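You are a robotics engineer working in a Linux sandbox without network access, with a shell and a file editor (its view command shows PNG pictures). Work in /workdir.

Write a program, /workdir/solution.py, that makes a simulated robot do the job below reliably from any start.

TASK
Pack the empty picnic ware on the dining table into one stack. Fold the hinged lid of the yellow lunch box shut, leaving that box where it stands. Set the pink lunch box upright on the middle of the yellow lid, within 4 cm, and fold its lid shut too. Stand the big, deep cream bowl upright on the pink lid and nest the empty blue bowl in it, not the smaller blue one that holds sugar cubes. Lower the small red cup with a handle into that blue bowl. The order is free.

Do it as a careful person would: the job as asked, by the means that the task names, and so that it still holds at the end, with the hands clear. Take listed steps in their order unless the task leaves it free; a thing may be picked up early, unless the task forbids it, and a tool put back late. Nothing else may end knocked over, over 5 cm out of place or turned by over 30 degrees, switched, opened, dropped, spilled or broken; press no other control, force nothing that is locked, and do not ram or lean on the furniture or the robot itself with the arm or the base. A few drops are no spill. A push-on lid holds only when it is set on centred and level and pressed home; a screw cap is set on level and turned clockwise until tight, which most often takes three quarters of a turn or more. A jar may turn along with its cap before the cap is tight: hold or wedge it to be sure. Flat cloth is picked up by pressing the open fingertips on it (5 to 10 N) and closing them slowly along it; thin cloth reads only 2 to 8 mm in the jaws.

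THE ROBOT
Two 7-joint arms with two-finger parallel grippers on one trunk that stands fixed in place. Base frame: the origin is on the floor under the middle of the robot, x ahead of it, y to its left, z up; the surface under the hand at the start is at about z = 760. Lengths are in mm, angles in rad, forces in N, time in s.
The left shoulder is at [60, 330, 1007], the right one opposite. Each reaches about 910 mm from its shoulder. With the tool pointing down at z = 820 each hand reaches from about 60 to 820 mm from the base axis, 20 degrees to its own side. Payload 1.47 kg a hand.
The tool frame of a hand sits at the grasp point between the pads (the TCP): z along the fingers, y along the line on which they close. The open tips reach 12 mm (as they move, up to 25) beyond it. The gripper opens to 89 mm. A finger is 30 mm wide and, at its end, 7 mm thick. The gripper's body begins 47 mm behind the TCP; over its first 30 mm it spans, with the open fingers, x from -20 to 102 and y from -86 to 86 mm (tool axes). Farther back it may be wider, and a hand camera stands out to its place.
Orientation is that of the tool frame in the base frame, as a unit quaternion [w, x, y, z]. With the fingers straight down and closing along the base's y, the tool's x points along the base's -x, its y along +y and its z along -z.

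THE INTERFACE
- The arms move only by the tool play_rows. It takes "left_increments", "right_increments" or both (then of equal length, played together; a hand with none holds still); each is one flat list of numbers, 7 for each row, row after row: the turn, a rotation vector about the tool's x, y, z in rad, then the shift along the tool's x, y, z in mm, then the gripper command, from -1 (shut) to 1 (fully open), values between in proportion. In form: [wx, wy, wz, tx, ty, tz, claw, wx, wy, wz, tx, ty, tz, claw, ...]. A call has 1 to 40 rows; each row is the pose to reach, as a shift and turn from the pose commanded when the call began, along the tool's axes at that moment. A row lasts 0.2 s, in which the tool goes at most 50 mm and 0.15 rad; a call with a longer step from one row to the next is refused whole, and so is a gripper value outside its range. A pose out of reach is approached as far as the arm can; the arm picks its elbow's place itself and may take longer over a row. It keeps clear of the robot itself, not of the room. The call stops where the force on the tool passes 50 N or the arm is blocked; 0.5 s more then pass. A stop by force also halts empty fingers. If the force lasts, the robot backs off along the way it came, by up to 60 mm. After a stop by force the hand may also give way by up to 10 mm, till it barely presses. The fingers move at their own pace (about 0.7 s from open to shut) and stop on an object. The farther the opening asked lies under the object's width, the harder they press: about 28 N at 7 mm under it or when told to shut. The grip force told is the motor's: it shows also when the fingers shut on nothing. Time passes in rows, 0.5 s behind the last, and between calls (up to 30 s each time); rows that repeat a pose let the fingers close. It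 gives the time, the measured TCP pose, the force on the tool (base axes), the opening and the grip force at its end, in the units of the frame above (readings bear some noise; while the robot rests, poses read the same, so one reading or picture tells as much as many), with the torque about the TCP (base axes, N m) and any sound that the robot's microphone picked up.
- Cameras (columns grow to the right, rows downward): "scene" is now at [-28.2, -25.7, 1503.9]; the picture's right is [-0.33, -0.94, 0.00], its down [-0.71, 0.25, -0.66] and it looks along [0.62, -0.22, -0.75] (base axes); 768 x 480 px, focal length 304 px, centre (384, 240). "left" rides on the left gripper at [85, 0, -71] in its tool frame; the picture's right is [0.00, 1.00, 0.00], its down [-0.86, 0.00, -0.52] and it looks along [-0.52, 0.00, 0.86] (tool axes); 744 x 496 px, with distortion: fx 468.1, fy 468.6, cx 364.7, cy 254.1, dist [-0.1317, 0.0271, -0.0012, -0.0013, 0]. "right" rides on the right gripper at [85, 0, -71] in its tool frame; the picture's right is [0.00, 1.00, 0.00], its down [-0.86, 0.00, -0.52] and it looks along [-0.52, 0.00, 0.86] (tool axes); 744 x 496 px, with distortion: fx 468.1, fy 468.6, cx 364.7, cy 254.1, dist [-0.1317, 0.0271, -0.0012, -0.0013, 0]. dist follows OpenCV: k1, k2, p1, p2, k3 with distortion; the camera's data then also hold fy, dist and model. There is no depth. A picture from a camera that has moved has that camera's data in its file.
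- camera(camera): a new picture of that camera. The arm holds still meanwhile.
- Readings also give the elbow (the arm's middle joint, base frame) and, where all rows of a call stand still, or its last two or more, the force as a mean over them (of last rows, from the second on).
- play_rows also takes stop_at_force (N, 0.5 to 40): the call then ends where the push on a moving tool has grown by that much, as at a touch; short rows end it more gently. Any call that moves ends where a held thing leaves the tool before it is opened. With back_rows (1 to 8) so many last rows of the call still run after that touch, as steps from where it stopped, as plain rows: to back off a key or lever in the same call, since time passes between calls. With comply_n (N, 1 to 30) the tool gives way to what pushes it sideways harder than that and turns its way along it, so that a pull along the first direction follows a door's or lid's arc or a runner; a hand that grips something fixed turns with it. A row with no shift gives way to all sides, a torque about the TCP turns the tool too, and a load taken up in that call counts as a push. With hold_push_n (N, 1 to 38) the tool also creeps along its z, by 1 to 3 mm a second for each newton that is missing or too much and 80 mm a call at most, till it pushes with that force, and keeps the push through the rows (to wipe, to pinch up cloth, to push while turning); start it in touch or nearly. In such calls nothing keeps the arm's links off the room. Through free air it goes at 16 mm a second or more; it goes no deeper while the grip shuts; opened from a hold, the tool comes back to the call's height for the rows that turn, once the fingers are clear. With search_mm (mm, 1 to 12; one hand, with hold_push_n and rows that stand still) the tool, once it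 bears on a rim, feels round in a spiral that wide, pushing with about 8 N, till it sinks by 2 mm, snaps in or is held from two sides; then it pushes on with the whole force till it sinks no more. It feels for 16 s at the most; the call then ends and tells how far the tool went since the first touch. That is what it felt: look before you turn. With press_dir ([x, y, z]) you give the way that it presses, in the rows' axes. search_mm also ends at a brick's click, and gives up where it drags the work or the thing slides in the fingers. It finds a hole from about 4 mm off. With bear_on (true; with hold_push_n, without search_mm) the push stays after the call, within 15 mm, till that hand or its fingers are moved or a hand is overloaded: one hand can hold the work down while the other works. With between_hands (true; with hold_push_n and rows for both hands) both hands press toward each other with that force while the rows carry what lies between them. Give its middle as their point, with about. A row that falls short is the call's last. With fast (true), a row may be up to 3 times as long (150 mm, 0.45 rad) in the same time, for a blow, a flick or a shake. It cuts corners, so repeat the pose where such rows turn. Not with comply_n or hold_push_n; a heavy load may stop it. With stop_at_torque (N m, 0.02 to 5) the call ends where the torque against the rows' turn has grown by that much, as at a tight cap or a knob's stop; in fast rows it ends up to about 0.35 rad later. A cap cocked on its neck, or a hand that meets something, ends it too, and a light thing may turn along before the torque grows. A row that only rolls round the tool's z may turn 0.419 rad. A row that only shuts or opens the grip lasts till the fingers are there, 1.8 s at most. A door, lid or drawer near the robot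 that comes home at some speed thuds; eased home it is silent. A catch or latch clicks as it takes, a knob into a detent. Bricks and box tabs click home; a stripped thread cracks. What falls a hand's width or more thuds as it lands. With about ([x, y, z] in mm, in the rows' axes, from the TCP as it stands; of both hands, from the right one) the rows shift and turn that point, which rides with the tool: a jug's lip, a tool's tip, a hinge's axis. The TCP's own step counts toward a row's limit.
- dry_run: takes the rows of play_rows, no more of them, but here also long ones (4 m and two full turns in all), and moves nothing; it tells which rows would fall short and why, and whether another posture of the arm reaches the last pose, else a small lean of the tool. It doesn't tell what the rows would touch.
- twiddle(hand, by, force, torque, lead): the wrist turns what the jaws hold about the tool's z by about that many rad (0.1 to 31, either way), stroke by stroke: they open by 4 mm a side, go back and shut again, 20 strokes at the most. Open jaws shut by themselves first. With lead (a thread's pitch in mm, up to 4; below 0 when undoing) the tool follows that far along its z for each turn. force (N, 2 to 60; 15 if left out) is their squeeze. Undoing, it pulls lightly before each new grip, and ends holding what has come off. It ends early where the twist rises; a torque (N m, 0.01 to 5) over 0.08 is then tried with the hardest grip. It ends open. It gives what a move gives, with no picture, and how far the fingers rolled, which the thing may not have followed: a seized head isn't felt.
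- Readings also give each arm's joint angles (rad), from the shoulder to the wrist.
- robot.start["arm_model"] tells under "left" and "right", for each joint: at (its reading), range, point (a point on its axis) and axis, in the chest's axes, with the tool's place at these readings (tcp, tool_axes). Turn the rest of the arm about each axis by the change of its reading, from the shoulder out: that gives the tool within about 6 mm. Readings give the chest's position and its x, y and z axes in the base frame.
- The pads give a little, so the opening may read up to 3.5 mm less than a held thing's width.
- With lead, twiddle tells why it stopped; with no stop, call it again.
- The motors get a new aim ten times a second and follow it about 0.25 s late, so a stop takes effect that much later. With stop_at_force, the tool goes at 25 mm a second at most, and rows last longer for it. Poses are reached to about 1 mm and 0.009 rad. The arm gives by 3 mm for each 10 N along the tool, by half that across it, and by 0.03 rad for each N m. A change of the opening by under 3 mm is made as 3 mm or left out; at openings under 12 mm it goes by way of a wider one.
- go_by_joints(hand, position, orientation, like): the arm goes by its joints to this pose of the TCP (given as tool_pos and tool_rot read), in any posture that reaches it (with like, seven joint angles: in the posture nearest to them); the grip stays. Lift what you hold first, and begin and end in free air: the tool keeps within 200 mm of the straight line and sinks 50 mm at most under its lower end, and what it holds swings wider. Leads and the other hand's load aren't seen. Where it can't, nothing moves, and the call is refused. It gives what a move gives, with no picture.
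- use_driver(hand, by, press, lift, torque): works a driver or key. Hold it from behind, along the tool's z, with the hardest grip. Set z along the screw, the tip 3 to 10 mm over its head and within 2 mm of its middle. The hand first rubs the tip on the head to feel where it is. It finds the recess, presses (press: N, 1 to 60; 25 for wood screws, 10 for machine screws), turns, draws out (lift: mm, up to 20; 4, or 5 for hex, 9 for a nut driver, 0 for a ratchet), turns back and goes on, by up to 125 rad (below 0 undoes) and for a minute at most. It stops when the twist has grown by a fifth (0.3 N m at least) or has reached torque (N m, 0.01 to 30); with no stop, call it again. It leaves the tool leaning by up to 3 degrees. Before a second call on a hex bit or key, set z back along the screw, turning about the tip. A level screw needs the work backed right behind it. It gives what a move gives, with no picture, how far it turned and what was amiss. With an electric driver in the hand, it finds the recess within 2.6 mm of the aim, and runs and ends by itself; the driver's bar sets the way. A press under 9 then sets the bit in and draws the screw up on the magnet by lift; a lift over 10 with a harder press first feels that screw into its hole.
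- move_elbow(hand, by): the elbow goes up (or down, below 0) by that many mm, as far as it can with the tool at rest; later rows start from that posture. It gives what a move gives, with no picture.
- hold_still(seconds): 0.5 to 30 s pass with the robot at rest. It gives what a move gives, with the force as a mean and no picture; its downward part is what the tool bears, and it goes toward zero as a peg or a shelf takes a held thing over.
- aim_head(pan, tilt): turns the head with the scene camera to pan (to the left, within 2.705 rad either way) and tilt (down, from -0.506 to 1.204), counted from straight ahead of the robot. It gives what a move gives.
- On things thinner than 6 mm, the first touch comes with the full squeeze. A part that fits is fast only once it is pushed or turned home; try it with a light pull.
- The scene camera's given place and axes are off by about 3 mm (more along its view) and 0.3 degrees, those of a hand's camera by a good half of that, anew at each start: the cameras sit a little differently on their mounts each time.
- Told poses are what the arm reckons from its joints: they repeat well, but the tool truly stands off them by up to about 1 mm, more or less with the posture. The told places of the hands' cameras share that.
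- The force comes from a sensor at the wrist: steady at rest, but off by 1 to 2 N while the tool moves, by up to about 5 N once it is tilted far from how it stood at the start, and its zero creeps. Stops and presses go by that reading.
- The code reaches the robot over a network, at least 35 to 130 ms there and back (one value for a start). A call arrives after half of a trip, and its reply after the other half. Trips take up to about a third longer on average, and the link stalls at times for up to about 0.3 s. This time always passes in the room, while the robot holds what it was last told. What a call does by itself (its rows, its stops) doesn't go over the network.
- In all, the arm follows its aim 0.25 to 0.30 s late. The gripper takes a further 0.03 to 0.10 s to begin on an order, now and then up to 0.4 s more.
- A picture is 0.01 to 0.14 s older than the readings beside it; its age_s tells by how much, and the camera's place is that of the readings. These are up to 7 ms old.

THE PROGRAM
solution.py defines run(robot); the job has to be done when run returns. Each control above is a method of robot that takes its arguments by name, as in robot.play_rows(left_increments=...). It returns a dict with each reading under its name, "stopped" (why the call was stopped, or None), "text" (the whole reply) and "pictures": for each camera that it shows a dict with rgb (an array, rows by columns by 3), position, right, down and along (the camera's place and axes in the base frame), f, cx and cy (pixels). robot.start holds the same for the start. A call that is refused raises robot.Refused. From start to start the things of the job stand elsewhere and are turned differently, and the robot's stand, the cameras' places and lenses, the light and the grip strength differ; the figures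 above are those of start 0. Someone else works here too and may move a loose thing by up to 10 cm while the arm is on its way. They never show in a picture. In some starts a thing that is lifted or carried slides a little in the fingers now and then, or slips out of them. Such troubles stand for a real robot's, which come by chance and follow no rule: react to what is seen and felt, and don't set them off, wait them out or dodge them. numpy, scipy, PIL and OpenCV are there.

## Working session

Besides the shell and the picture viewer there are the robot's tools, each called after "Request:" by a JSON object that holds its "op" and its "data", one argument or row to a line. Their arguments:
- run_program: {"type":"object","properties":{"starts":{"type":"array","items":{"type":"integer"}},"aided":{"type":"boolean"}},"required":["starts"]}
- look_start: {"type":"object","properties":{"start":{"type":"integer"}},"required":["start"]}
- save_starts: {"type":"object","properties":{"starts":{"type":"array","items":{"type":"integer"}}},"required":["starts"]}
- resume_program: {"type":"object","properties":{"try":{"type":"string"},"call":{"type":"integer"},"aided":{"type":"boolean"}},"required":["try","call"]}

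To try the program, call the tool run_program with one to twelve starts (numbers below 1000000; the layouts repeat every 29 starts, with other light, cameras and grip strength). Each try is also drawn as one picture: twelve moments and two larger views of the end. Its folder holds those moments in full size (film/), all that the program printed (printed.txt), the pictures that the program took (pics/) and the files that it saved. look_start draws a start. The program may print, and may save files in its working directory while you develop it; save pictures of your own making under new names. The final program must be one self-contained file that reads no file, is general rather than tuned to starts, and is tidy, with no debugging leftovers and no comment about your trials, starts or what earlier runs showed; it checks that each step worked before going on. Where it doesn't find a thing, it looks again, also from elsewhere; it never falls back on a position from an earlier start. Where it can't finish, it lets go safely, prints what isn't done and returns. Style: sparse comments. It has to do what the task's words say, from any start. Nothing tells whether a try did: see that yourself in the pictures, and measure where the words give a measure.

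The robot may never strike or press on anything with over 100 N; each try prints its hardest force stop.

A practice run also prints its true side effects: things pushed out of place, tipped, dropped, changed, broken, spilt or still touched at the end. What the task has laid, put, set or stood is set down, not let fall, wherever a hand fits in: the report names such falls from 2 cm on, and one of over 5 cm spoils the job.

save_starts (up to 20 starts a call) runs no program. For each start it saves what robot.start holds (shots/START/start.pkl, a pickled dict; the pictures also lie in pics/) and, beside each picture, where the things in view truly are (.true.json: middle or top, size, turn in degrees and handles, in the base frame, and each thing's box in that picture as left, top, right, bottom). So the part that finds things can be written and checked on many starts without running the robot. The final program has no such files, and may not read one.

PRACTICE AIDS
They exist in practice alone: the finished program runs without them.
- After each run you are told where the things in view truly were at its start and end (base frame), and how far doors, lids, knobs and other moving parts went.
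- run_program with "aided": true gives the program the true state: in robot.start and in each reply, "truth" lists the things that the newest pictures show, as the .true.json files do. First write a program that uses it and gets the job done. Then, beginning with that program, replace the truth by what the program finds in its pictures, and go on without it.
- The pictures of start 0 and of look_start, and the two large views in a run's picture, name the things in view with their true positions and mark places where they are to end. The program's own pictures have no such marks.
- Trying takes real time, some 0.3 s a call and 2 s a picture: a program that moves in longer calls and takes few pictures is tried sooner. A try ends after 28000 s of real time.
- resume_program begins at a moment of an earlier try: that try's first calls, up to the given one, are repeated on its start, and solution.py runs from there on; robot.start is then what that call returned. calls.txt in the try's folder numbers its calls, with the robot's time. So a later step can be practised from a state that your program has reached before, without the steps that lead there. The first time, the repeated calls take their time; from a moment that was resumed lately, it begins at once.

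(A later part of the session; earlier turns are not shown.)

```bash
cd /workdir && cat src/10_shapes.py src/20_sight.py
```

```text
"""Packs the picnic ware into one stack. Lengths in mm, angles in rad, poses as 4x4 matrices."""
from contextlib import suppress
from copy import copy
from dataclasses import dataclass, replace
from functools import lru_cache

import cv2
import numpy as np
from scipy.spatial import ConvexHull
from scipy.spatial.transform import Rotation

X, Y, Z = np.eye(3)
FLAT = np.array([1.0, 1.0, 0.0])
TABLE = 760.0
rad = np.radians


# ---------------------------------------------------------------- geometry

def unit(v):
    return v / np.linalg.norm(v)


def rot(vector):
    return Rotation.from_rotvec(vector).as_matrix()


def rotvec(matrix):
    return Rotation.from_matrix(matrix).as_rotvec()


def heading(angle):
    return np.array([np.cos(angle), np.sin(angle), 0.0])


def azimuth(v):
    return np.arctan2(v[1], v[0])


def pose(position=(0, 0, 0), axes=np.eye(3)):
    T = np.eye(4)
    T[:3, :3], T[:3, 3] = axes, position
    return T


def apply(T, points):
    return points @ T[:3, :3].T + T[:3, 3]


def shifted(T, by):
    return pose(T[:3, 3] + by, T[:3, :3])


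def backed(T, by):
    return shifted(T, -by * T[:3, 2])


def turn_about(point, vector):
    R = rot(vector)
    return pose(point - R @ point, R)


def axes_from(z, y):
    z = unit(z)
    y = unit(y - z * (y @ z))
    return np.column_stack([np.cross(y, z), y, z])


def apart(a, b):
    return np.linalg.norm((a - b) * FLAT)


def circle(radius, z, n=28):
    t = np.linspace(0, 2 * np.pi, n, endpoint=False)
    return np.column_stack([radius * np.cos(t), radius * np.sin(t), np.full(n, z)])


def oblong(half_x, half_y, corner, z):
    t = np.concatenate([np.linspace(0, np.pi / 2, 5) + k * np.pi / 2 for k in range(4)])
    sx, sy = np.repeat([1, -1, -1, 1], 5), np.repeat([1, 1, -1, -1], 5)
    return np.column_stack([sx * (half_x - corner) + corner * np.cos(t),
                            sy * (half_y - corner) + corner * np.sin(t), np.full(20, z)])


def block(xs, ys, zs, step=None):
    axes = [np.linspace(lo, hi, 2 + int(abs(hi - lo) / step) if step else 2) for lo, hi in (xs, ys, zs)]
    return np.stack(np.meshgrid(*axes), -1).reshape(-1, 3)


# ---------------------------------------------------------------- the ware

@dataclass(eq=False)
class Part:
    """A convex piece in its thing's frame. A mouth is the flat opening of a vessel."""
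    paint: str
    points: np.ndarray
    kind: str = "body"

    def __post_init__(self):
        self.planes = None if self.kind == "mouth" else np.unique(ConvexHull(self.points).equations.round(3), axis=0)


# A box's x points from its hinge to its catch; the cup's x points to its handle.
BOXES = ("yellow", "pink")
BOX_RIM, BOX_TOP, BOX_HALF_LENGTH = 43.0, 74.0, 105.0
HINGE = np.array([-71.0, 0.0, 44.0])
LID_OPEN = rad(105)
CUP_RADIUS, CUP_HEIGHT = 28.5, 55.0
CUP_LEAN = rad(17)  # propped on its handle
CUP_LYING = [rot(rad(81) * Y) @ rot(side * rad(70) * Z) for side in (-1, 1)]  # on its side, mouth toward x
BOWLS = {"cream": dict(radius=85.0, height=70.0, flare=rad(16), floor=5.0, profile=[(71, 21), (51, 0)]),
         "blue": dict(radius=74.0, height=59.5, flare=rad(20), floor=5.0, profile=[(59, 18), (43, 0)])}


def box_parts(paint):
    body = [oblong(69, BOX_HALF_LENGTH, 22, BOX_RIM), oblong(63, 99, 20, 1)]
    lid = [oblong(69, BOX_HALF_LENGTH, 22, 44), oblong(65, 101, 21, 68), oblong(58, 94, 18, BOX_TOP - 1)]
    return [Part(paint, np.vstack(body)), Part(paint, np.vstack(lid), "lid")]


def bowl_parts(paint):
    bowl = BOWLS[paint]
    rim = circle(bowl["radius"], bowl["height"])
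    return [Part(paint, np.vstack([rim] + [circle(r, z) for r, z in bowl["profile"]]), "shell"),
            Part(paint, rim, "mouth")]


def cup_parts():
    bead = 4.3 * np.vstack([circle(1, 0, 8), [Z, -Z]])
    spine = np.array([[27, 0, 47], [48, 0, 46], [57, 0, 40], [58, 0, 28], [51, 0, 16], [24, 0, 13]])
    handle = [Part("cup", np.vstack([a + bead, b + bead]), "handle") for a, b in zip(spine, spine[1:])]
    body = Part("cup", np.vstack([circle(CUP_RADIUS, CUP_HEIGHT), circle(27, 46), circle(20, 0)]))
    return [body, Part("white", circle(26, CUP_HEIGHT), "mouth")] + handle


PARTS = {"yellow": box_parts("yellow"), "pink": box_parts("pink"),
         "cream": bowl_parts("cream"), "blue": bowl_parts("blue"), "cup": cup_parts()}


@dataclass(frozen=True, eq=False)
class Thing:
    name: str
    T: np.ndarray
    lid: float = 0.0
    match: float = 0.0

    @property
    def at(self):
        return self.T[:3, 3]

    @property
    def tilt(self):
        return np.arccos(np.clip(self.T[2, 2], -1, 1))

    @property
    def lying(self):
        return self.tilt > rad(50)

    @property
    def middle(self):
        return apply(self.T, PARTS[self.name][0].points.mean(0))

    def frame(self, part):
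        return self.T @ turn_about(HINGE, -self.lid * Y) if part.kind == "lid" else self.T

    def points(self):
        return np.vstack([apply(self.frame(part), part.points) for part in PARTS[self.name]])

    def distance(self, points, kinds=("body", "lid", "shell", "handle")):
        """How near the nearest of the points comes; below 0 inside."""
        points = points[np.linalg.norm(points - self.at, axis=1) < 280]
        nearest = 100.0
        for part in PARTS[self.name] if len(points) else []:
            local = apply(np.linalg.inv(self.frame(part)), points)
            if part.kind == "shell" and part.kind in kinds:
                bowl = BOWLS[self.name]
                knots = np.array([(bowl["radius"], bowl["height"]), *bowl["profile"], (0, 0)])
                wall = np.linspace(knots[:-1], knots[1:], 12).reshape(-1, 2)
                across = np.hypot(local[:, 0], local[:, 1])
                nearest = min(nearest, np.hypot(across[:, None] - wall[:, 0], local[:, 2:] - wall[:, 1]).min() - 4)
            elif part.kind in kinds:
                nearest = min(nearest, (local @ part.planes[:, :3].T + part.planes[:, 3]).max(1).min())
        return nearest

    def resting_on(self, height):
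        return replace(self, T=shifted(self.T, (height - self.points()[:, 2].min()) * Z))


# ---------------------------------------------------------------- the gripper

def tip_reach(gap):
    return np.interp(gap, [0, 20, 40, 58, 75, 89], [24.5, 25.3, 24.3, 21.6, 17.4, 12.0])


def finger_blocks(gap, step=None):
    tip, face = tip_reach(gap), gap / 2
    return [block((-15, 15), (side * face, side * (face + thick)), (tip - back, tip - front), step)
            for side in (-1, 1) for thick, front, back in ((7, 0, 14), (13, 14, 42))]


def linkage_blocks(gap, step=None):
    tip, face, knee = tip_reach(gap), gap / 2, 52 + 0.39 * gap
    return [block((-8, 8), (side * face, side * out), (tip - back, tip - front), step)
            for side in (-1, 1) for out, front, back in ((face + 26, 42, 60), (knee, 60, 100))]


def body_blocks(step=None):
    """Palm, wrist column and camera."""
    return [block((-22, 22), (-50, 50), (-95, -47), step), block((-35, 35), (-50, 50), (-290, -95), step and 2 * step),
            block((76, 108), (-14, 14), (-98, -62), step)]


# ---------------------------------------------------------------- seeing

WOOD = np.array([185.0, 131.0, 79.0])
WARE_PAINTS = ("yellow", "pink", "cream", "blue", "red")


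def ramp(value, start, full):
    return np.clip((value - start) / (full - start), 0, 1)


def hue_sat_val(rgb):
    hue, sat, val = cv2.split(cv2.cvtColor(np.float32(rgb) / 255, cv2.COLOR_RGB2HSV))
    return (hue + 90) % 360 - 90, sat, val


def colour_gains(view):
    """White balance of a camera, taken from the commonest colour on the table: its wood."""
    spots, _ = view.project(block((300, 850), (-450, 500), (TABLE, TABLE), 10))
    pixels = view.read(view.rgb, spots)[view.read(view.open, spots) > 0.99]
    pixels = pixels[(pixels.min(1) > 25) & (pixels[:, 1] > 70) & (pixels.max(1) < 253)]
    casts = np.log(pixels / WOOD)
    casts = casts - casts[:, 1:2]
    cast = np.zeros(3)
    for width in (0.45, 0.3, 0.2, 0.15, 0.15):
        alike = (np.abs(casts - cast) < [width, 1, 1.5 * width]).all(1)
        if alike.sum() > 100:
            cast = np.median(casts[alike], axis=0)
    return np.exp(-np.clip(cast, -0.4, 0.4))


def paints(rgb):
    hue, sat, val = hue_sat_val(rgb)
    lit = ramp(val, 0.16, 0.26)
    golden = ramp(hue, 33.5, 37.5) * ramp(hue, 74, 68) * lit
    deep = ramp(sat - np.interp(hue, [35, 42, 50, 60], [0.72, 0.58, 0.43, 0.27]).astype(np.float32), -0.04, 0.04)
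    rosy = ramp(hue, -75, -65) * ramp(hue - 12 * ramp(sat, 0.3, 0.55), 6, -2) * ramp(sat, 0.07, 0.14) * lit
    lit_by_blue = np.maximum(ramp(hue, 250, 262), ramp(hue, -8, -14)) * ramp(sat - val / 2, 0.28, 0.38)
    found = {
        "yellow": golden * deep,
        "cream": golden * (1 - deep) * ramp(sat, 0.06, 0.14),
        "pink": rosy * ramp(sat, 0.74, 0.64),
        "red": ramp(hue, -14, -8) * ramp(hue, 21, 14) * ramp(sat, 0.5, 0.62) * ramp(val, 0.08, 0.16),
        "blue": ramp(hue, 180, 195) * ramp(hue, 250, 235) * ramp(sat, 0.15, 0.3) * ramp(val, 0.12, 0.24),
        "white": ramp(sat, 0.4, 0.28) * ramp(val, 0.22, 0.32),
        "wood": ramp(hue, 19, 23) * ramp(hue, 37.5, 34.5) * ramp(sat, 0.25, 0.35) * ramp(val, 0.12, 0.2),
    }
    found["red"] = np.maximum(found["red"], lit_by_blue * ramp(val, 0.05, 0.1))
    found["cup"] = np.maximum(found["red"], found["white"])
    found["dim"] = ramp(val, 0.26, 0.16)
    found["ware"] = np.max([found[paint] for paint in WARE_PAINTS], axis=0)
    found["vague"] = np.max([found["ware"], ramp(sat, 0.3, 0.2), ramp(val, 0.14, 0.08)], axis=0)
    return found


class View:
    """A picture without distortion, with its colours sorted."""

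    def __init__(self, picture, gains, hidden=()):
        self.origin = np.asarray(picture["position"], float)
        self.axes = np.array([picture["right"], picture["down"], picture["along"]], float)
        self.centre = np.array([picture["cx"], picture["cy"]], float)
        self.f = picture["f"]
        rgb = picture["rgb"]
        self.size = rgb.shape[1::-1]
        self.open = np.ones(rgb.shape[:2], np.float32)
        self.doubt = 0.55 if "dist" in picture else 1.0
        if "dist" in picture:
            lens = np.array([[self.f, 0, self.centre[0]], [0, picture["fy"], self.centre[1]], [0, 0, 1]])
            self.f *= 0.93
            pinhole = np.array([[self.f, 0, self.centre[0]], [0, self.f, self.centre[1]], [0, 0, 1]])
            maps = cv2.initUndistortRectifyMap(lens, np.asarray(picture["dist"], float), None, pinhole,
                                               self.size, cv2.CV_32FC1)
            rgb = cv2.remap(rgb, *maps, cv2.INTER_LINEAR)
            self.open = cv2.erode(cv2.remap(self.open, *maps, cv2.INTER_NEAREST), np.ones((3, 3), np.uint8))
        for corners in hidden:
            self.draw(self.open, corners, 0)
        self.rgb = cv2.GaussianBlur(np.float32(np.minimum(rgb * gains, 255)), (0, 0), 0.7)
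        self.paint = paints(self.rgb)

    def project(self, points):
        local = (points - self.origin) @ self.axes.T
        depth = local[..., 2]
        return self.centre + self.f * local[..., :2] / np.maximum(depth, 1)[..., None], depth

    def draw(self, image, points, value):
        pixels, depth = self.project(points)
        if (depth > 15).sum() > 2:
            cv2.fillConvexPoly(image, cv2.convexHull(np.int32(pixels[depth > 15] * 8)), value, shift=3)

    def past(self, things, around=()):
        """The same view, blind where these things, or the outer walls of the bowls around, stand in the way."""
        view = copy(self)
        view.open = self.open.copy()
        for bowl in around:
            clear = np.ones_like(self.open)
            for value, part in enumerate(PARTS[bowl.name]):
                self.draw(clear, apply(bowl.T, part.points), value)
            view.open *= clear
        for thing in things:
            for part in self.shown_parts(thing):
                self.draw(view.open, apply(thing.frame(part), part.points), 0)
        return view

    def read(self, image, pixels):
        grid = np.float32(np.clip(pixels, -9, 9999))
        values = cv2.remap(image, grid if grid.ndim == 3 else grid[None], None, cv2.INTER_LINEAR)
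        return values if grid.ndim == 3 else values[0]

    def evidence(self, paint, points):
        """1 where the points show that paint, -1 on plain background, 0 where they may be hidden."""
        pixels, _ = self.project(points)
        own = self.read(self.paint[paint], pixels)
        vague = self.read(self.paint["vague"], pixels)
        if paint == "white":
            vague = vague * (1 - self.read(self.paint["red"], pixels))
        return (own - (1 - np.maximum(own, vague))) * self.read(self.open, pixels)

    def shown_parts(self, thing):
        mouths = [part for part in PARTS[thing.name] if part.kind == "mouth"]
        facing = mouths and unit(self.origin - apply(thing.T, mouths[0].points.mean(0))) @ thing.T[:3, 2] > 0.15
        return [part for part in PARTS[thing.name] if part.kind != ("shell" if facing else "mouth")]

    def filling(self, thing):
        """As shares of the thing's silhouette: its colours inside, and all that they could have covered."""
        labels = np.zeros(self.open.shape, np.uint8)
        for part in sorted(self.shown_parts(thing), key=lambda part: part.kind == "mouth"):
            self.draw(labels, apply(thing.frame(part), part.points), 1 + (part.paint == "white"))
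        if not labels.any():
            return np.zeros(2)
        band = int(min((50 if thing.name in BOXES else 22) * self.f / max(self.project(thing.at)[1], 1), 90))
        x, y, w, h = cv2.boundingRect(labels)
        box = np.s_[max(y - band, 0):y + h + band, max(x - band, 0):x + w + band]
        labels, colour = labels[box], self.paint["red" if thing.name == "cup" else thing.name][box]
        own = np.choose(labels, [0, colour, self.paint["white"][box]])
        unhidden = np.maximum(own, 1 - np.maximum(self.paint["ware"][box] - colour, self.paint["dim"][box]))
        beside = cv2.distanceTransform(np.uint8(labels == 0), cv2.DIST_L2, 3)
        due = np.where(labels > 0, unhidden, colour * (beside < band) * (beside > band / 8))
        weight = self.open[box] / np.count_nonzero(labels)
        return np.array([(own * weight).sum(), (due * weight).sum()])

    def outline(self, thing, spacing):
        """Per part: points of the thing's contour in the room, and their outward normals in the picture."""
        hulls = []
        for part in self.shown_parts(thing):
            points = apply(thing.frame(part), part.points)
            pixels, depth = self.project(points)
            points, pixels = points[depth > 15], pixels[depth > 15]
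            if len(points) < 4:
                continue
            order = cv2.convexHull(np.float32(pixels), returnPoints=False).ravel()
            sides = np.roll(pixels[order], -1, 0) - pixels[order]
            normals = sides[:, ::-1] * [1, -1] / np.maximum(np.linalg.norm(sides, axis=1), 1e-9)[:, None]
            hulls.append((part, points[order], normals, (normals * pixels[order]).sum(1)))
        for part, corners, normals, _ in hulls:
            sides = np.roll(corners, -1, 0) - corners
            run = np.r_[0, np.cumsum(np.linalg.norm(sides, axis=1))]
            marks = np.arange(spacing / 2, run[-1], spacing)
            k = np.searchsorted(run, marks, side="right") - 1
            points = corners[k] + sides[k] * ((marks - run[k]) / np.diff(run)[k])[:, None]
            pixels, _ = self.project(points)
            keep = self.read(self.open, pixels) > 0.99 if len(points) else np.zeros(0, bool)
            if part.paint == "cup" and part.kind == "body" and unit(self.origin - thing.at) @ thing.T[:3, 2] > 0.82:
                keep &= (points - thing.at) @ thing.T[:3, 2] > 44  # from above, the glaze mirrors its ground
            for other, _, other_normals, offsets in hulls:
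                if other is not part and other.paint == part.paint:
                    margin = -0.1 if part.kind == other.kind else 1.5
                    keep &= (pixels @ other_normals.T - offsets).max(1) > margin
            if keep.any():
                yield part, points[keep], normals[k][keep]

    def edges(self, paint, points, normals, reach):
        """Seeks the paint's edge along each normal. Gives its offset (mm), strength, and if the place shows."""
        pixels, depth = self.project(points)
        mm = depth / self.f
        stride = np.maximum(1.0, reach / mm / 18)
        steps = np.arange(-21, 22)
        line = pixels[:, None] + normals[:, None] * (steps * stride[:, None])[..., None]
        own, rgb, clear = (self.read(image, line) for image in (self.paint[paint], self.rgb, self.open))
        inner, outer = (own[:, :-6] + own[:, 1:-5]) / 2, (own[:, 5:-1] + own[:, 6:]) / 2
        contrast = np.linalg.norm(rgb[:, 2:-4] - rgb[:, 4:-2], axis=2)
        offsets = steps[3:-3] * (stride * mm)[:, None]
        span = np.maximum(reach, 3 * mm)[:, None]
        strength = inner * (np.maximum(inner - outer, 0) + 0.25) * np.sqrt(contrast / 40)
        strength *= (np.minimum(clear[:, :-6], clear[:, 6:]) > 0.99) * (np.abs(offsets) <= span)
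        best = np.argmax(strength * (1 - 0.4 * (offsets / span) ** 2), axis=1)
        rows = np.arange(len(points))
        around = np.clip(best[:, None] + [-1, 0, 1], 0, offsets.shape[1] - 1)
        weights = contrast[rows[:, None], around] ** 2 + 1e-6
        offset = (offsets[rows[:, None], around] * weights).sum(1) / weights.sum(1)
        vague = self.read(self.paint["vague"], line[:, 18])
        shows = np.maximum(own[:, 18], 1 - vague) * (np.minimum(clear[:, 18], clear[:, 24]) > 0.99)
        return offset, ramp(strength[rows, best], 0.15, 0.5), shows, depth


# How far a fit may stray from its guess: shift x, y, z, turn x, y, z, and the lid.
LEVEL = np.array([40, 40, 0.05, 1e-4, 1e-4, 0.5, 0.3])
LOOSE = np.array([40, 40, 30, 0.4, 0.4, 0.5, 0.3])
IN_HAND = np.array([3, 3, 20, 0.08, 0.08, 0.05, 0.1])


def fit(guess, views, slack=LEVEL, reach=22):
    """Draws a thing's contour onto the edges in the views, each of which may be a little off sideways."""
    errors = [view.doubt * np.hypot(3, 0.005 * np.linalg.norm(guess.at - view.origin)) for view in views]
    slack = np.r_[slack, np.repeat(errors, 2)]
    thing, moved = guess, np.zeros(len(slack))
    spacing = 4 if guess.name == "cup" else 7

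    def as_seen(k):
        return replace(thing, T=shifted(thing.T, moved[7 + 2 * k:9 + 2 * k] @ views[k].axes[:2]))

    for span in (reach, reach, reach * 0.7, reach * 0.5, reach * 0.3, 4, 3, 3):
        normal, pull = np.diag(1 / slack ** 2), -moved / slack ** 2
        on_edge = showing = total = 0.0
        for k, view in enumerate(views):
            for part, points, normals in view.outline(as_seen(k), spacing):
                offset, strength, shows, depth = view.edges(part.paint, points, normals, span)
                slant = ((view.project(points)[0] - view.centre) * normals).sum(1) / view.f
                outward = normals @ view.axes[:2] - slant[:, None] * view.axes[2]
                J = np.zeros((len(points), len(slack)))
                J[:, :3], J[:, 3:6] = outward, np.cross(points - thing.at, outward)
                if thing.name in BOWLS:
                    J[:, 3:6] -= np.outer(J[:, 3:6] @ thing.T[:3, 2], thing.T[:3, 2])
                if part.kind == "lid" and guess.lid > 0:
                    J[:, 6] = (np.cross(points - apply(thing.T, HINGE), thing.T[:3, 1]) * outward).sum(1)
                J[:, 7 + 2 * k:9 + 2 * k] = normals
                noise = 0.8 + depth / view.f * 1.2
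                weight = strength / (1 + (offset / np.maximum(span / 2.5, noise)) ** 2) ** 2 / (4 * noise ** 2)
                normal += (J.T * weight) @ J
                pull += (J.T * weight) @ offset
                hit = strength * (np.abs(offset) < 1 + 1.3 * noise)
                on_edge += hit.sum()
                showing += np.maximum(shows, hit).sum()
                total += len(points)
        step = np.linalg.solve(normal, pull)
        moved += step
        lid = np.clip(thing.lid + step[6], 0, LID_OPEN + 0.03) if thing.name in BOXES else 0.0
        thing = Thing(thing.name, pose(thing.at + step[:3], rot(step[3:6]) @ thing.T[:3, :3]), lid)
    own, due = sum(view.filling(as_seen(k)) for k, view in enumerate(views))
    return replace(thing, match=on_edge / max(showing, 0.45 * total, 25) * own / max(due, 0.2))


def attitudes(name):
    """The ways in which a thing may rest, each at many turns."""
    if name in BOWLS:
        return [(Thing(name, pose()), [0])]
    turns = np.linspace(0, 2 * np.pi, 24, endpoint=False)
    if name == "cup":
        return [(Thing(name, pose(axes=axes)), turns) for axes in (np.eye(3), *CUP_LYING)]
    return [(Thing(name, pose(), lid), turns) for lid in (LID_OPEN, 0.0)]


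def candidates(name, views, floors):
    """Coarse places where the views show the thing's colours in its shape. A floor is a middle and a radius."""
    cell, margin = 6.0, 32
    xs, ys = np.arange(0, 1130, cell), np.arange(-780, 830, cell)
    plane = np.stack(np.meshgrid(xs, ys, [0.0], indexing="ij"), -1)[:, :, 0]
    layers = {}

    def votes(paint, spots):
        total = 0.0
        for i, j, k in np.int32(np.round(spots / cell)):
            if (paint, k) not in layers:
                layers[paint, k] = sum(view.evidence(paint, plane + k * cell * Z) for view in views)
            total = total + layers[paint, k][margin + i:i - margin, margin + j:j - margin]
        return total / len(spots)

    def tally(thing):
        groups = {}
        for part in PARTS[name]:
            if part.kind != ("shell" if thing.T[2, 2] > 0.5 else "mouth"):
                middle = part.points.mean(0)
                spots = [middle] if part.kind == "handle" else middle + 0.85 * (part.points[::2] - middle)
                paint = "red" if part.paint == "cup" else part.paint
                groups.setdefault((part.kind, paint), []).extend(apply(thing.frame(part), np.array(spots)))
        counts = {kind: votes(paint, np.array(spots)) for (kind, paint), spots in groups.items()}
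        handle, counts = counts.pop("handle", 0), np.array(list(counts.values()))
        return 0.2 * handle + (counts.min(0) if name == "cup" else counts.mean(0))

    for middle, radius in floors:
        if middle[2] > TABLE:
            yield Thing(name, pose(middle))
        on_floor = np.linalg.norm(plane - middle * FLAT, axis=2)[margin:-margin, margin:-margin] < radius
        for shape, turns in attitudes(name):
            turned = [replace(shape, T=pose(axes=rot(turn * Z)) @ shape.T).resting_on(middle[2]) for turn in turns]
            tallies = np.array([tally(thing) for thing in turned]) * on_floor
            for _ in range(3):
                k, i, j = np.unravel_index(np.argmax(tallies), tallies.shape)
                if tallies[k, i, j] > 0.15:
                    yield replace(turned[k], T=shifted(turned[k].T, [xs[i + margin], ys[j + margin], 0]))
                tallies[:, max(i - 7, 0):i + 8, max(j - 7, 0):j + 8] = -9


def look_alikes(thing):
    """Other poses at the same place that a first fit may have missed."""
    if thing.name in BOXES:
        return [replace(thing, T=thing.T @ pose(axes=rot(turn * Z)), lid=lid)
                for turn in (0, np.pi) for lid in (0.0, LID_OPEN)]
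    if thing.name in BOWLS:
        return []
    if thing.lying:
        return [replace(thing, T=thing.T @ pose(axes=rot(-np.sign(thing.T[2, 1]) * rad(140) * Z)))]
    turned = [replace(thing, T=thing.T @ pose(axes=rot(turn * Z))) for turn in np.arange(8) * np.pi / 4]
    return turned[1:] + [replace(cup, T=cup.T @ turn_about(20 * X, CUP_LEAN * Y)) for cup in turned]


def ranked(things):
    return sorted(things, key=lambda thing: min(thing.tilt, 0.3) / 5 + 0.05 * thing.lying - thing.match)


def search(name, views, floors):
    first = ranked(fit(guess, views) for guess in candidates(name, views, floors))
    return ranked(first + [fit(guess, views) for thing in first[:2] for guess in look_alikes(thing)])
```

```bash
cd /workdir && cat src/30_motion.py src/40_plan.py
```

```text
# ---------------------------------------------------------------- moving

DOWN = np.diag([-1.0, 1.0, -1.0])
WIDE = 88.8
WRIST_BACK, WRIST_ASIDE = 247.0, 76.0


class Trouble(Exception):
    """A step went otherwise than planned."""


class Hand:
    def __init__(self, rig, name):
        self.rig, self.name = rig, name
        self.side = 1 if name == "left" else -1
        self.shoulder = np.array([60.0, 330.0 * self.side, 1007.0])
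        self.opening = self.gap
        outward, lean = heading(rad(122) * self.side), rad(21)
        fingers = -Z * np.cos(lean) - outward * np.sin(lean)
        self.rest = pose([310, 500 * self.side, 1190], axes_from(fingers, np.cross(fingers, outward)))

    def reading(self, key):
        return self.rig.state[f"{self.name}_{key}"]

    @property
    def T(self):
        return pose(self.reading("tool_pos"), Rotation.from_quat(np.roll(self.reading("tool_rot"), -1)).as_matrix())

    @property
    def gap(self):
        return self.reading("finger_gap")

    def wrist(self, T):
        back = apply(T, -WRIST_BACK * Z)
        home = self.shoulder - back
        return back + WRIST_ASIDE * unit(home - T[:3, 2] * (home @ T[:3, 2]))

    def roll(self, T):
        """The tool's heading, unwrapped into the wrist's range, and how far it is from that range's ends."""
        _, _, z, w = Rotation.from_matrix(T[:3, :3] @ DOWN).as_quat()
        bearing = azimuth(apply(T, -WRIST_BACK * Z) - self.shoulder)
        wound = self.side * (2 * np.arctan2(z, w) - bearing) % (2 * np.pi)
        return bearing + self.side * wound, np.pi - abs(wound - np.pi)

    def hulls(self, for_own_camera):
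        """Convex pieces of the arm that may hide things from a camera."""
        T = self.T
        pieces = finger_blocks(self.gap) + linkage_blocks(self.gap) + ([] if for_own_camera else body_blocks())
        joints = [apply(T, -WRIST_BACK * Z), self.wrist(T), np.array(self.reading("elbow")), self.shoulder]
        ball = 60 * np.vstack([circle(1, 0, 8), circle(0.7, 0.7, 6), circle(0.7, -0.7, 6)])
        links = [] if for_own_camera else [np.vstack([a + ball, b + ball]) for a, b in zip(joints, joints[1:])]
        return [apply(T, corners) for corners in pieces] + links

    def path(self, waypoints, step, turn):
        """Poses through the waypoints. Heading and lean are blended apart, so that a load stays level."""
        knots = []
        for T in waypoints:
            yaw, _ = self.roll(T)
            knots.append(np.r_[T[:3, 3], yaw, rotvec(rot(-yaw * Z) @ T[:3, :3] @ DOWN)[:2]])
        poses = []
        for a, b in zip(knots, knots[1:]):
            count = int(max(np.linalg.norm(b[:3] - a[:3]) / step, np.linalg.norm(b[3:] - a[3:]) / turn)) + 1
            for k in np.linspace(a, b, count + 1)[1:]:
                poses.append(pose(k[:3], rot(k[3] * Z) @ rot([k[4], k[5], 0]) @ DOWN))
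        return poses

    def rows(self, poses):
        back = np.linalg.inv(self.T)
        claw = np.clip(2 * self.opening / WIDE - 1, -1, 1)
        rows, spin = [], np.array([0.0, 0.0, 0.0, 1.0])
        for step in (back @ T for T in poses):
            quaternion = Rotation.from_matrix(step[:3, :3]).as_quat()
            spin = quaternion if quaternion @ spin > 0 else -quaternion  # turns beyond pi don't wrap
            sine = max(np.linalg.norm(spin[:3]), 1e-9)
            rows += [*(2 * np.arctan2(sine, spin[3]) * spin[:3] / sine), *step[:3, 3], claw]
        return {f"{self.name}_increments": [float(value) for value in rows]}

    def move(self, *waypoints, step=30, turn=0.12, **options):
        """Gives the reason if the move was stopped."""
        poses = self.path([self.T, *waypoints], step, turn)
        for first in range(0, len(poses), 40):
            reply = self.rig.call("play_rows", **self.rows(poses[first:first + 40]), **options)
            if reply["stopped"]:
                return reply["stopped"]
        return None

    def reaches(self, *waypoints):
        poses = self.path([self.T, *waypoints], 140, 0.4)
        try:
            return "short" not in self.rig.robot.dry_run(**self.rows(poses[:40]))["text"]
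        except self.rig.robot.Refused:
            return False

    def grip(self, opening):
        self.opening = opening
        self.rig.call("play_rows", **self.rows([self.T]))


class Rig:
    def __init__(self, robot):
        self.robot, self.state = robot, dict(robot.start)
        self.hands = [Hand(self, "left"), Hand(self, "right")]
        self.gains = {camera: colour_gains(self.view(camera, np.ones(3))) for camera in robot.start["pictures"]}
        self.clicks = 0

    def call(self, control, **arguments):
        try:
            reply = getattr(self.robot, control)(**arguments)
        except self.robot.Refused as refusal:
            raise Trouble(f"{control} was refused: {refusal}") from refusal
        self.state.update(reply)
        self.clicks += "click" in reply["text"]
        return reply

    def view(self, camera, gains):
        arms = [hull for hand in self.hands for hull in hand.hulls(hand.name == camera)]
        return View(self.state["pictures"][camera], gains, arms)

    def look(self, camera):
        self.call("camera", camera=camera)
        return self.view(camera, self.gains[camera])


# ---------------------------------------------------------------- planning

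STACK = ("yellow", "pink", "cream", "blue", "cup")
SEAT = {"yellow": BOX_TOP, "pink": BOX_TOP, "cream": 5.0, "blue": 5.0}
HOVER = 110.0
CRUISE = TABLE + 300
CUP_WIDTHS = (46, 63)
TOO_COSTLY = 400.0


@dataclass(frozen=True, eq=False)
class Grasp:
    """T is the tool's pose in the thing's frame."""
    T: np.ndarray
    opening: float
    release: float
    widths: tuple
    cost: float = 0.0


def wall_grasp(rim, outward, flare, depth, facing, pitch=0.0):
    fingers = -Z * np.cos(flare) - outward * np.sin(flare)
    axes = axes_from(fingers, facing * outward) @ rot(pitch * Y)
    return pose(rim + axes[:, 2] * (depth - 25), axes)


def side_grasp(up, over_handle, pitch, facing):
    """Across a lying cup, with one finger above its handle and both just past its axis."""
    fingers = -Z * np.cos(pitch) - heading(up * (over_handle + np.pi / 2)) * np.sin(pitch)
    T = pose(39 * Z, axes_from(fingers, facing * heading(up * over_handle)))
    return Grasp(backed(T, 22 - (11 - 15 * abs(np.cos(pitch))) / np.sin(pitch)), 72, 70, CUP_WIDTHS)


def grasps(thing):
    if thing.name == "pink":
        return [Grasp(wall_grasp([along, end * (BOX_HALF_LENGTH - 1), BOX_RIM], end * Y, rad(7), 30, facing, pitch),
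                      36, 22, (1, 12), cost + 12 * pitch ** 2)
                for end in (-1, 1) for facing in (-1, 1) for along, cost in ((-24, 0), (-8, 2))
                for pitch in rad([-20, 0, 20])]
    turns = np.linspace(0, 2 * np.pi, 24, endpoint=False)
    if thing.name in BOWLS:
        bowl = BOWLS[thing.name]
        depth, release = (30, 22) if thing.name == "cream" else (21, 13)
        return [Grasp(wall_grasp((bowl["radius"] - 2) * heading(turn) + bowl["height"] * Z, heading(turn),
                                 bowl["flare"], depth, facing), 36, release, (1, 14))
                for turn in turns for facing in (-1, 1)]
    if thing.lying:
        return [side_grasp(np.sign(thing.T[2, 1]), rad(over_handle), rad(pitch), facing)
                for over_handle in (27, 34, 42) for pitch in (30, 38, 45, 52, 65, 81, 95, 110) for facing in (-1, 1)]
    return [Grasp(backed(pose(39 * Z, axes_from(-Z, heading(turn)) @ rot(pitch * Y)), 8), 80, 70, CUP_WIDTHS,
                  3 * (pitch - 0.4) ** 2)
            for turn in turns for pitch in rad([-30, -15, 0, 15, 30, 38])]


def seat(support):
    """The middle of the place on which the next thing is to stand."""
    return apply(support.T, SEAT[support.name] * Z)


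def goals(name, support):
    """Poses in which the thing may stand on its support."""
    if name == "pink":
        turns = azimuth(support.T[:3, 0]) + np.array([0, np.pi])
    else:
        turns = np.linspace(0, 2 * np.pi, 18, endpoint=False)
    room_for_handle = pose(-9 * X if name == "cup" else 0 * X)
    return [pose(seat(support), rot(turn * Z)) @ room_for_handle for turn in turns]


@lru_cache
def gripper_points(gap):
    """The fingers, and all that lies behind them."""
    return np.vstack(finger_blocks(gap, 16)), np.vstack(linkage_blocks(gap, 20) + body_blocks(25))


def arm_points(hand, T, gap, fingers=True):
    tips, rest = gripper_points(round(gap))
    wrist = hand.wrist(T) + 55 * np.vstack([circle(1, 0, 8), circle(0.7, -0.7, 6), [-Z]])
    return np.vstack([apply(T, np.vstack([tips, rest]) if fingers else rest), wrist])


def clearance(points, things):
    return min([points[:, 2].min() - TABLE] + [thing.distance(points) for thing in things])


def crowding(room, ample=24.0):
    return (5 * max(1 - room / ample, 0)) ** 2 + TOO_COSTLY * (room < 1)


def strain(hand, T):
    """Grows as a pose nears the limits of the arm."""
    stretch = np.linalg.norm(hand.wrist(T) - hand.shoulder)
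    _, spare_roll = hand.roll(T)
    lean = np.arccos(np.clip(-T[2, 2], -1, 1))
    across = -hand.side * T[1, 3]
    excess = np.array([(stretch - 560) / 20, (270 - stretch) / 20, (1.1 - spare_roll) / 0.2, (lean - 0.6) / 0.1,
                       (across - 100) / 100])
    impossible = not 190 < stretch < 640 or spare_roll < 0.35
    return (np.maximum(excess, 0) ** 2).sum() + TOO_COSTLY * impossible + 2 * (stretch / 600) ** 2


def seen_free(points, views):
    """1 for each point behind which some view shows bare table or ware."""
    free = 0.0
    for view in views:
        pixels, _ = view.project(points)
        known = np.maximum(view.read(view.paint["wood"], pixels), view.read(view.paint["ware"], pixels))
        free = np.maximum(free, known * view.read(view.open, pixels))
    return free


def blindness(points, thing, views):
    """Grows as low parts of the arm come where other things may stand, or behind the thing."""
    low = points[points[:, 2] < TABLE + 260]
    if not len(low):
        return 0.0
    beyond = np.linalg.norm(low[:, :2], axis=1).max() - max(np.linalg.norm(thing.at[:2]), 520)
    return 15 * (1 - seen_free(low, views)).sum() / len(points) + (max(beyond - 40, 0) / 30) ** 2


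def spare_places(thing, others, views):
    """Poses on bare table before the robot, from which the thing is easier to take."""
    radius = 160 if thing.name in BOXES else 110
    disc = np.vstack([circle(radius * share, 0, 16) for share in (0.3, 0.65, 1)])
    spots = [spot for spot in np.unique(block((390, 560), (-320, 400), (TABLE, TABLE), 50), axis=0)
             if seen_free(spot + disc, views).mean() > 0.92 and clearance(spot + disc + 40 * Z, others) > 25]
    spots = [spot for spot in spots if thing.lying or apart(spot, thing.at) > 80]
    spots.sort(key=lambda spot: apart(spot, np.array([430, 100, 0])))
    if thing.lying:
        attitude, turns = CUP_LYING[int(thing.T[2, 1] > 0)], np.pi + np.array([-0.7, -0.35, 0, 0.35, 0.7])
    else:
        attitude, turns = np.eye(3), np.arange(8) * np.pi / 4
    return [replace(thing, T=pose(spot, rot(turn * Z) @ attitude)).resting_on(TABLE).T
            for spot in spots[:3] for turn in turns]


def pick_cost(hand, thing, grasp, others, views):
    T = thing.T @ grasp.T
    cost = grasp.cost + strain(hand, T) + strain(hand, backed(T, HOVER)) / 2
    if cost < TOO_COSTLY:
        points = arm_points(hand, T, grasp.opening)
        tips = np.vstack([apply(T, gripper_points(round(gap))[0]) for gap in (grasp.opening, grasp.widths[1] - 6)])
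        own = min(thing.distance(tips, ("lid", "handle")), thing.distance(arm_points(hand, T, grasp.opening, False)))
        way_in = np.vstack([points, arm_points(hand, backed(T, HOVER / 2), grasp.opening)])
        cost += crowding(own, 12) + crowding(clearance(way_in, others)) + blindness(points, thing, views)
    return cost


def put_cost(hand, name, grasp, goal, others):
    T = goal @ grasp.T
    cost = strain(hand, T) + strain(hand, shifted(T, 90 * Z)) / 2
    if cost < TOO_COSTLY:
        cost += crowding(clearance(arm_points(hand, T, grasp.release, name != "blue"), others), 14)
    return cost


def transfers(hands, thing, places, others, views):
    """The ways that suit best, each as cost, hand, grasp and place."""
    picks = [(pick_cost(hand, thing, grasp, others, views), hand, grasp) for hand in hands for grasp in grasps(thing)]
    plans = []
    for cost, hand, grasp in sorted(picks, key=lambda pick: pick[0]):
        if cost > TOO_COSTLY or len(plans) > 20:
            break
        start, _ = hand.roll(thing.T @ grasp.T)
        costs = [put_cost(hand, thing.name, grasp, place, others) + (hand.roll(place @ grasp.T)[0] - start) ** 2 / 4
                 for place in places]
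        if costs and min(costs) < TOO_COSTLY:
            plans.append((cost + min(costs), hand, grasp, places[np.argmin(costs)]))
    return sorted(plans, key=lambda plan: plan[0])[:8]


def raised(T, height, slope):
    """A pose higher up and, for far places, nearer to the robot, where the view has shown free air."""
    rise = max(height - T[2, 3], 0)
    out = T[:3, 3] * FLAT
    return shifted(T, rise * Z - unit(out) * np.clip(np.linalg.norm(out) - 500, 0, slope * rise))


def best_route(hand, target, things, load=None):
    """Waypoints to the target, no higher than needed. The load is given in the tool's frame."""
    start = hand.T
    carried = load.points() if load else np.zeros((0, 3))
    carried = np.vstack([carried, (carried + np.roll(carried, 1, 0)) / 2])

    def room(T):
        return clearance(np.vstack([arm_points(hand, T, max(hand.gap, hand.opening)), apply(T, carried)]), things)

    lowest = TABLE + 100 + start[2, 3] - apply(start, carried)[:, 2].min() if load else CRUISE
    wanted = min(20, room(start) - 2, room(target) - 2)
    best, least = None, np.inf
    for height in max(lowest, min(start[2, 3], target[2, 3]), target[2, 3] * bool(load)) + np.arange(0, 200, 30):
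        for slope in (0.8, 0.4, 0.0):
            route = [raised(start, height, slope), raised(target, height, slope), target]
            cost = (height - lowest) / 60 + 4 * (0.8 - slope)
            if cost < least:
                poses = hand.path([start, *route], 22, 0.2)
                cost += 3 * max(wanted - min(map(room, poses)), 0) + max(strain(hand, T) for T in poses) / 5
            if cost < least:
                best, least = route, cost
    return best


def lid_sweep(box, aside, facing):
    """Poses of shut fingers that push the lid over, from behind it to above its catch."""
    axes = box.T[:3, :3] @ axes_from(-Z, facing * Y)
    spots = [HINGE + rot(-angle * Y) @ [115, aside, 30] - 15 * X for angle in np.arange(box.lid + 0.21, 0.38, -0.1)]
    spots.append([48, 0, BOX_TOP + 22])
    return [pose(apply(box.T, spot + tip_reach(0) * Z), axes) for spot in np.array(spots)]


def best_sweep(hands, box, others):
    options = []
    for hand in hands:
        for aside in (0, -45, 45):
            for facing in (-1, 1):
                poses = lid_sweep(box, aside, facing)
                room = min(clearance(arm_points(hand, T, 0), others) for T in poses[::3] + poses[-1:])
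                cost = max(strain(hand, T) for T in poses) + crowding(room) + abs(aside) / 30 + (facing > 0)
                options.append((cost, hand, aside, facing))
    return min(options, key=lambda option: option[0])[1:]
```

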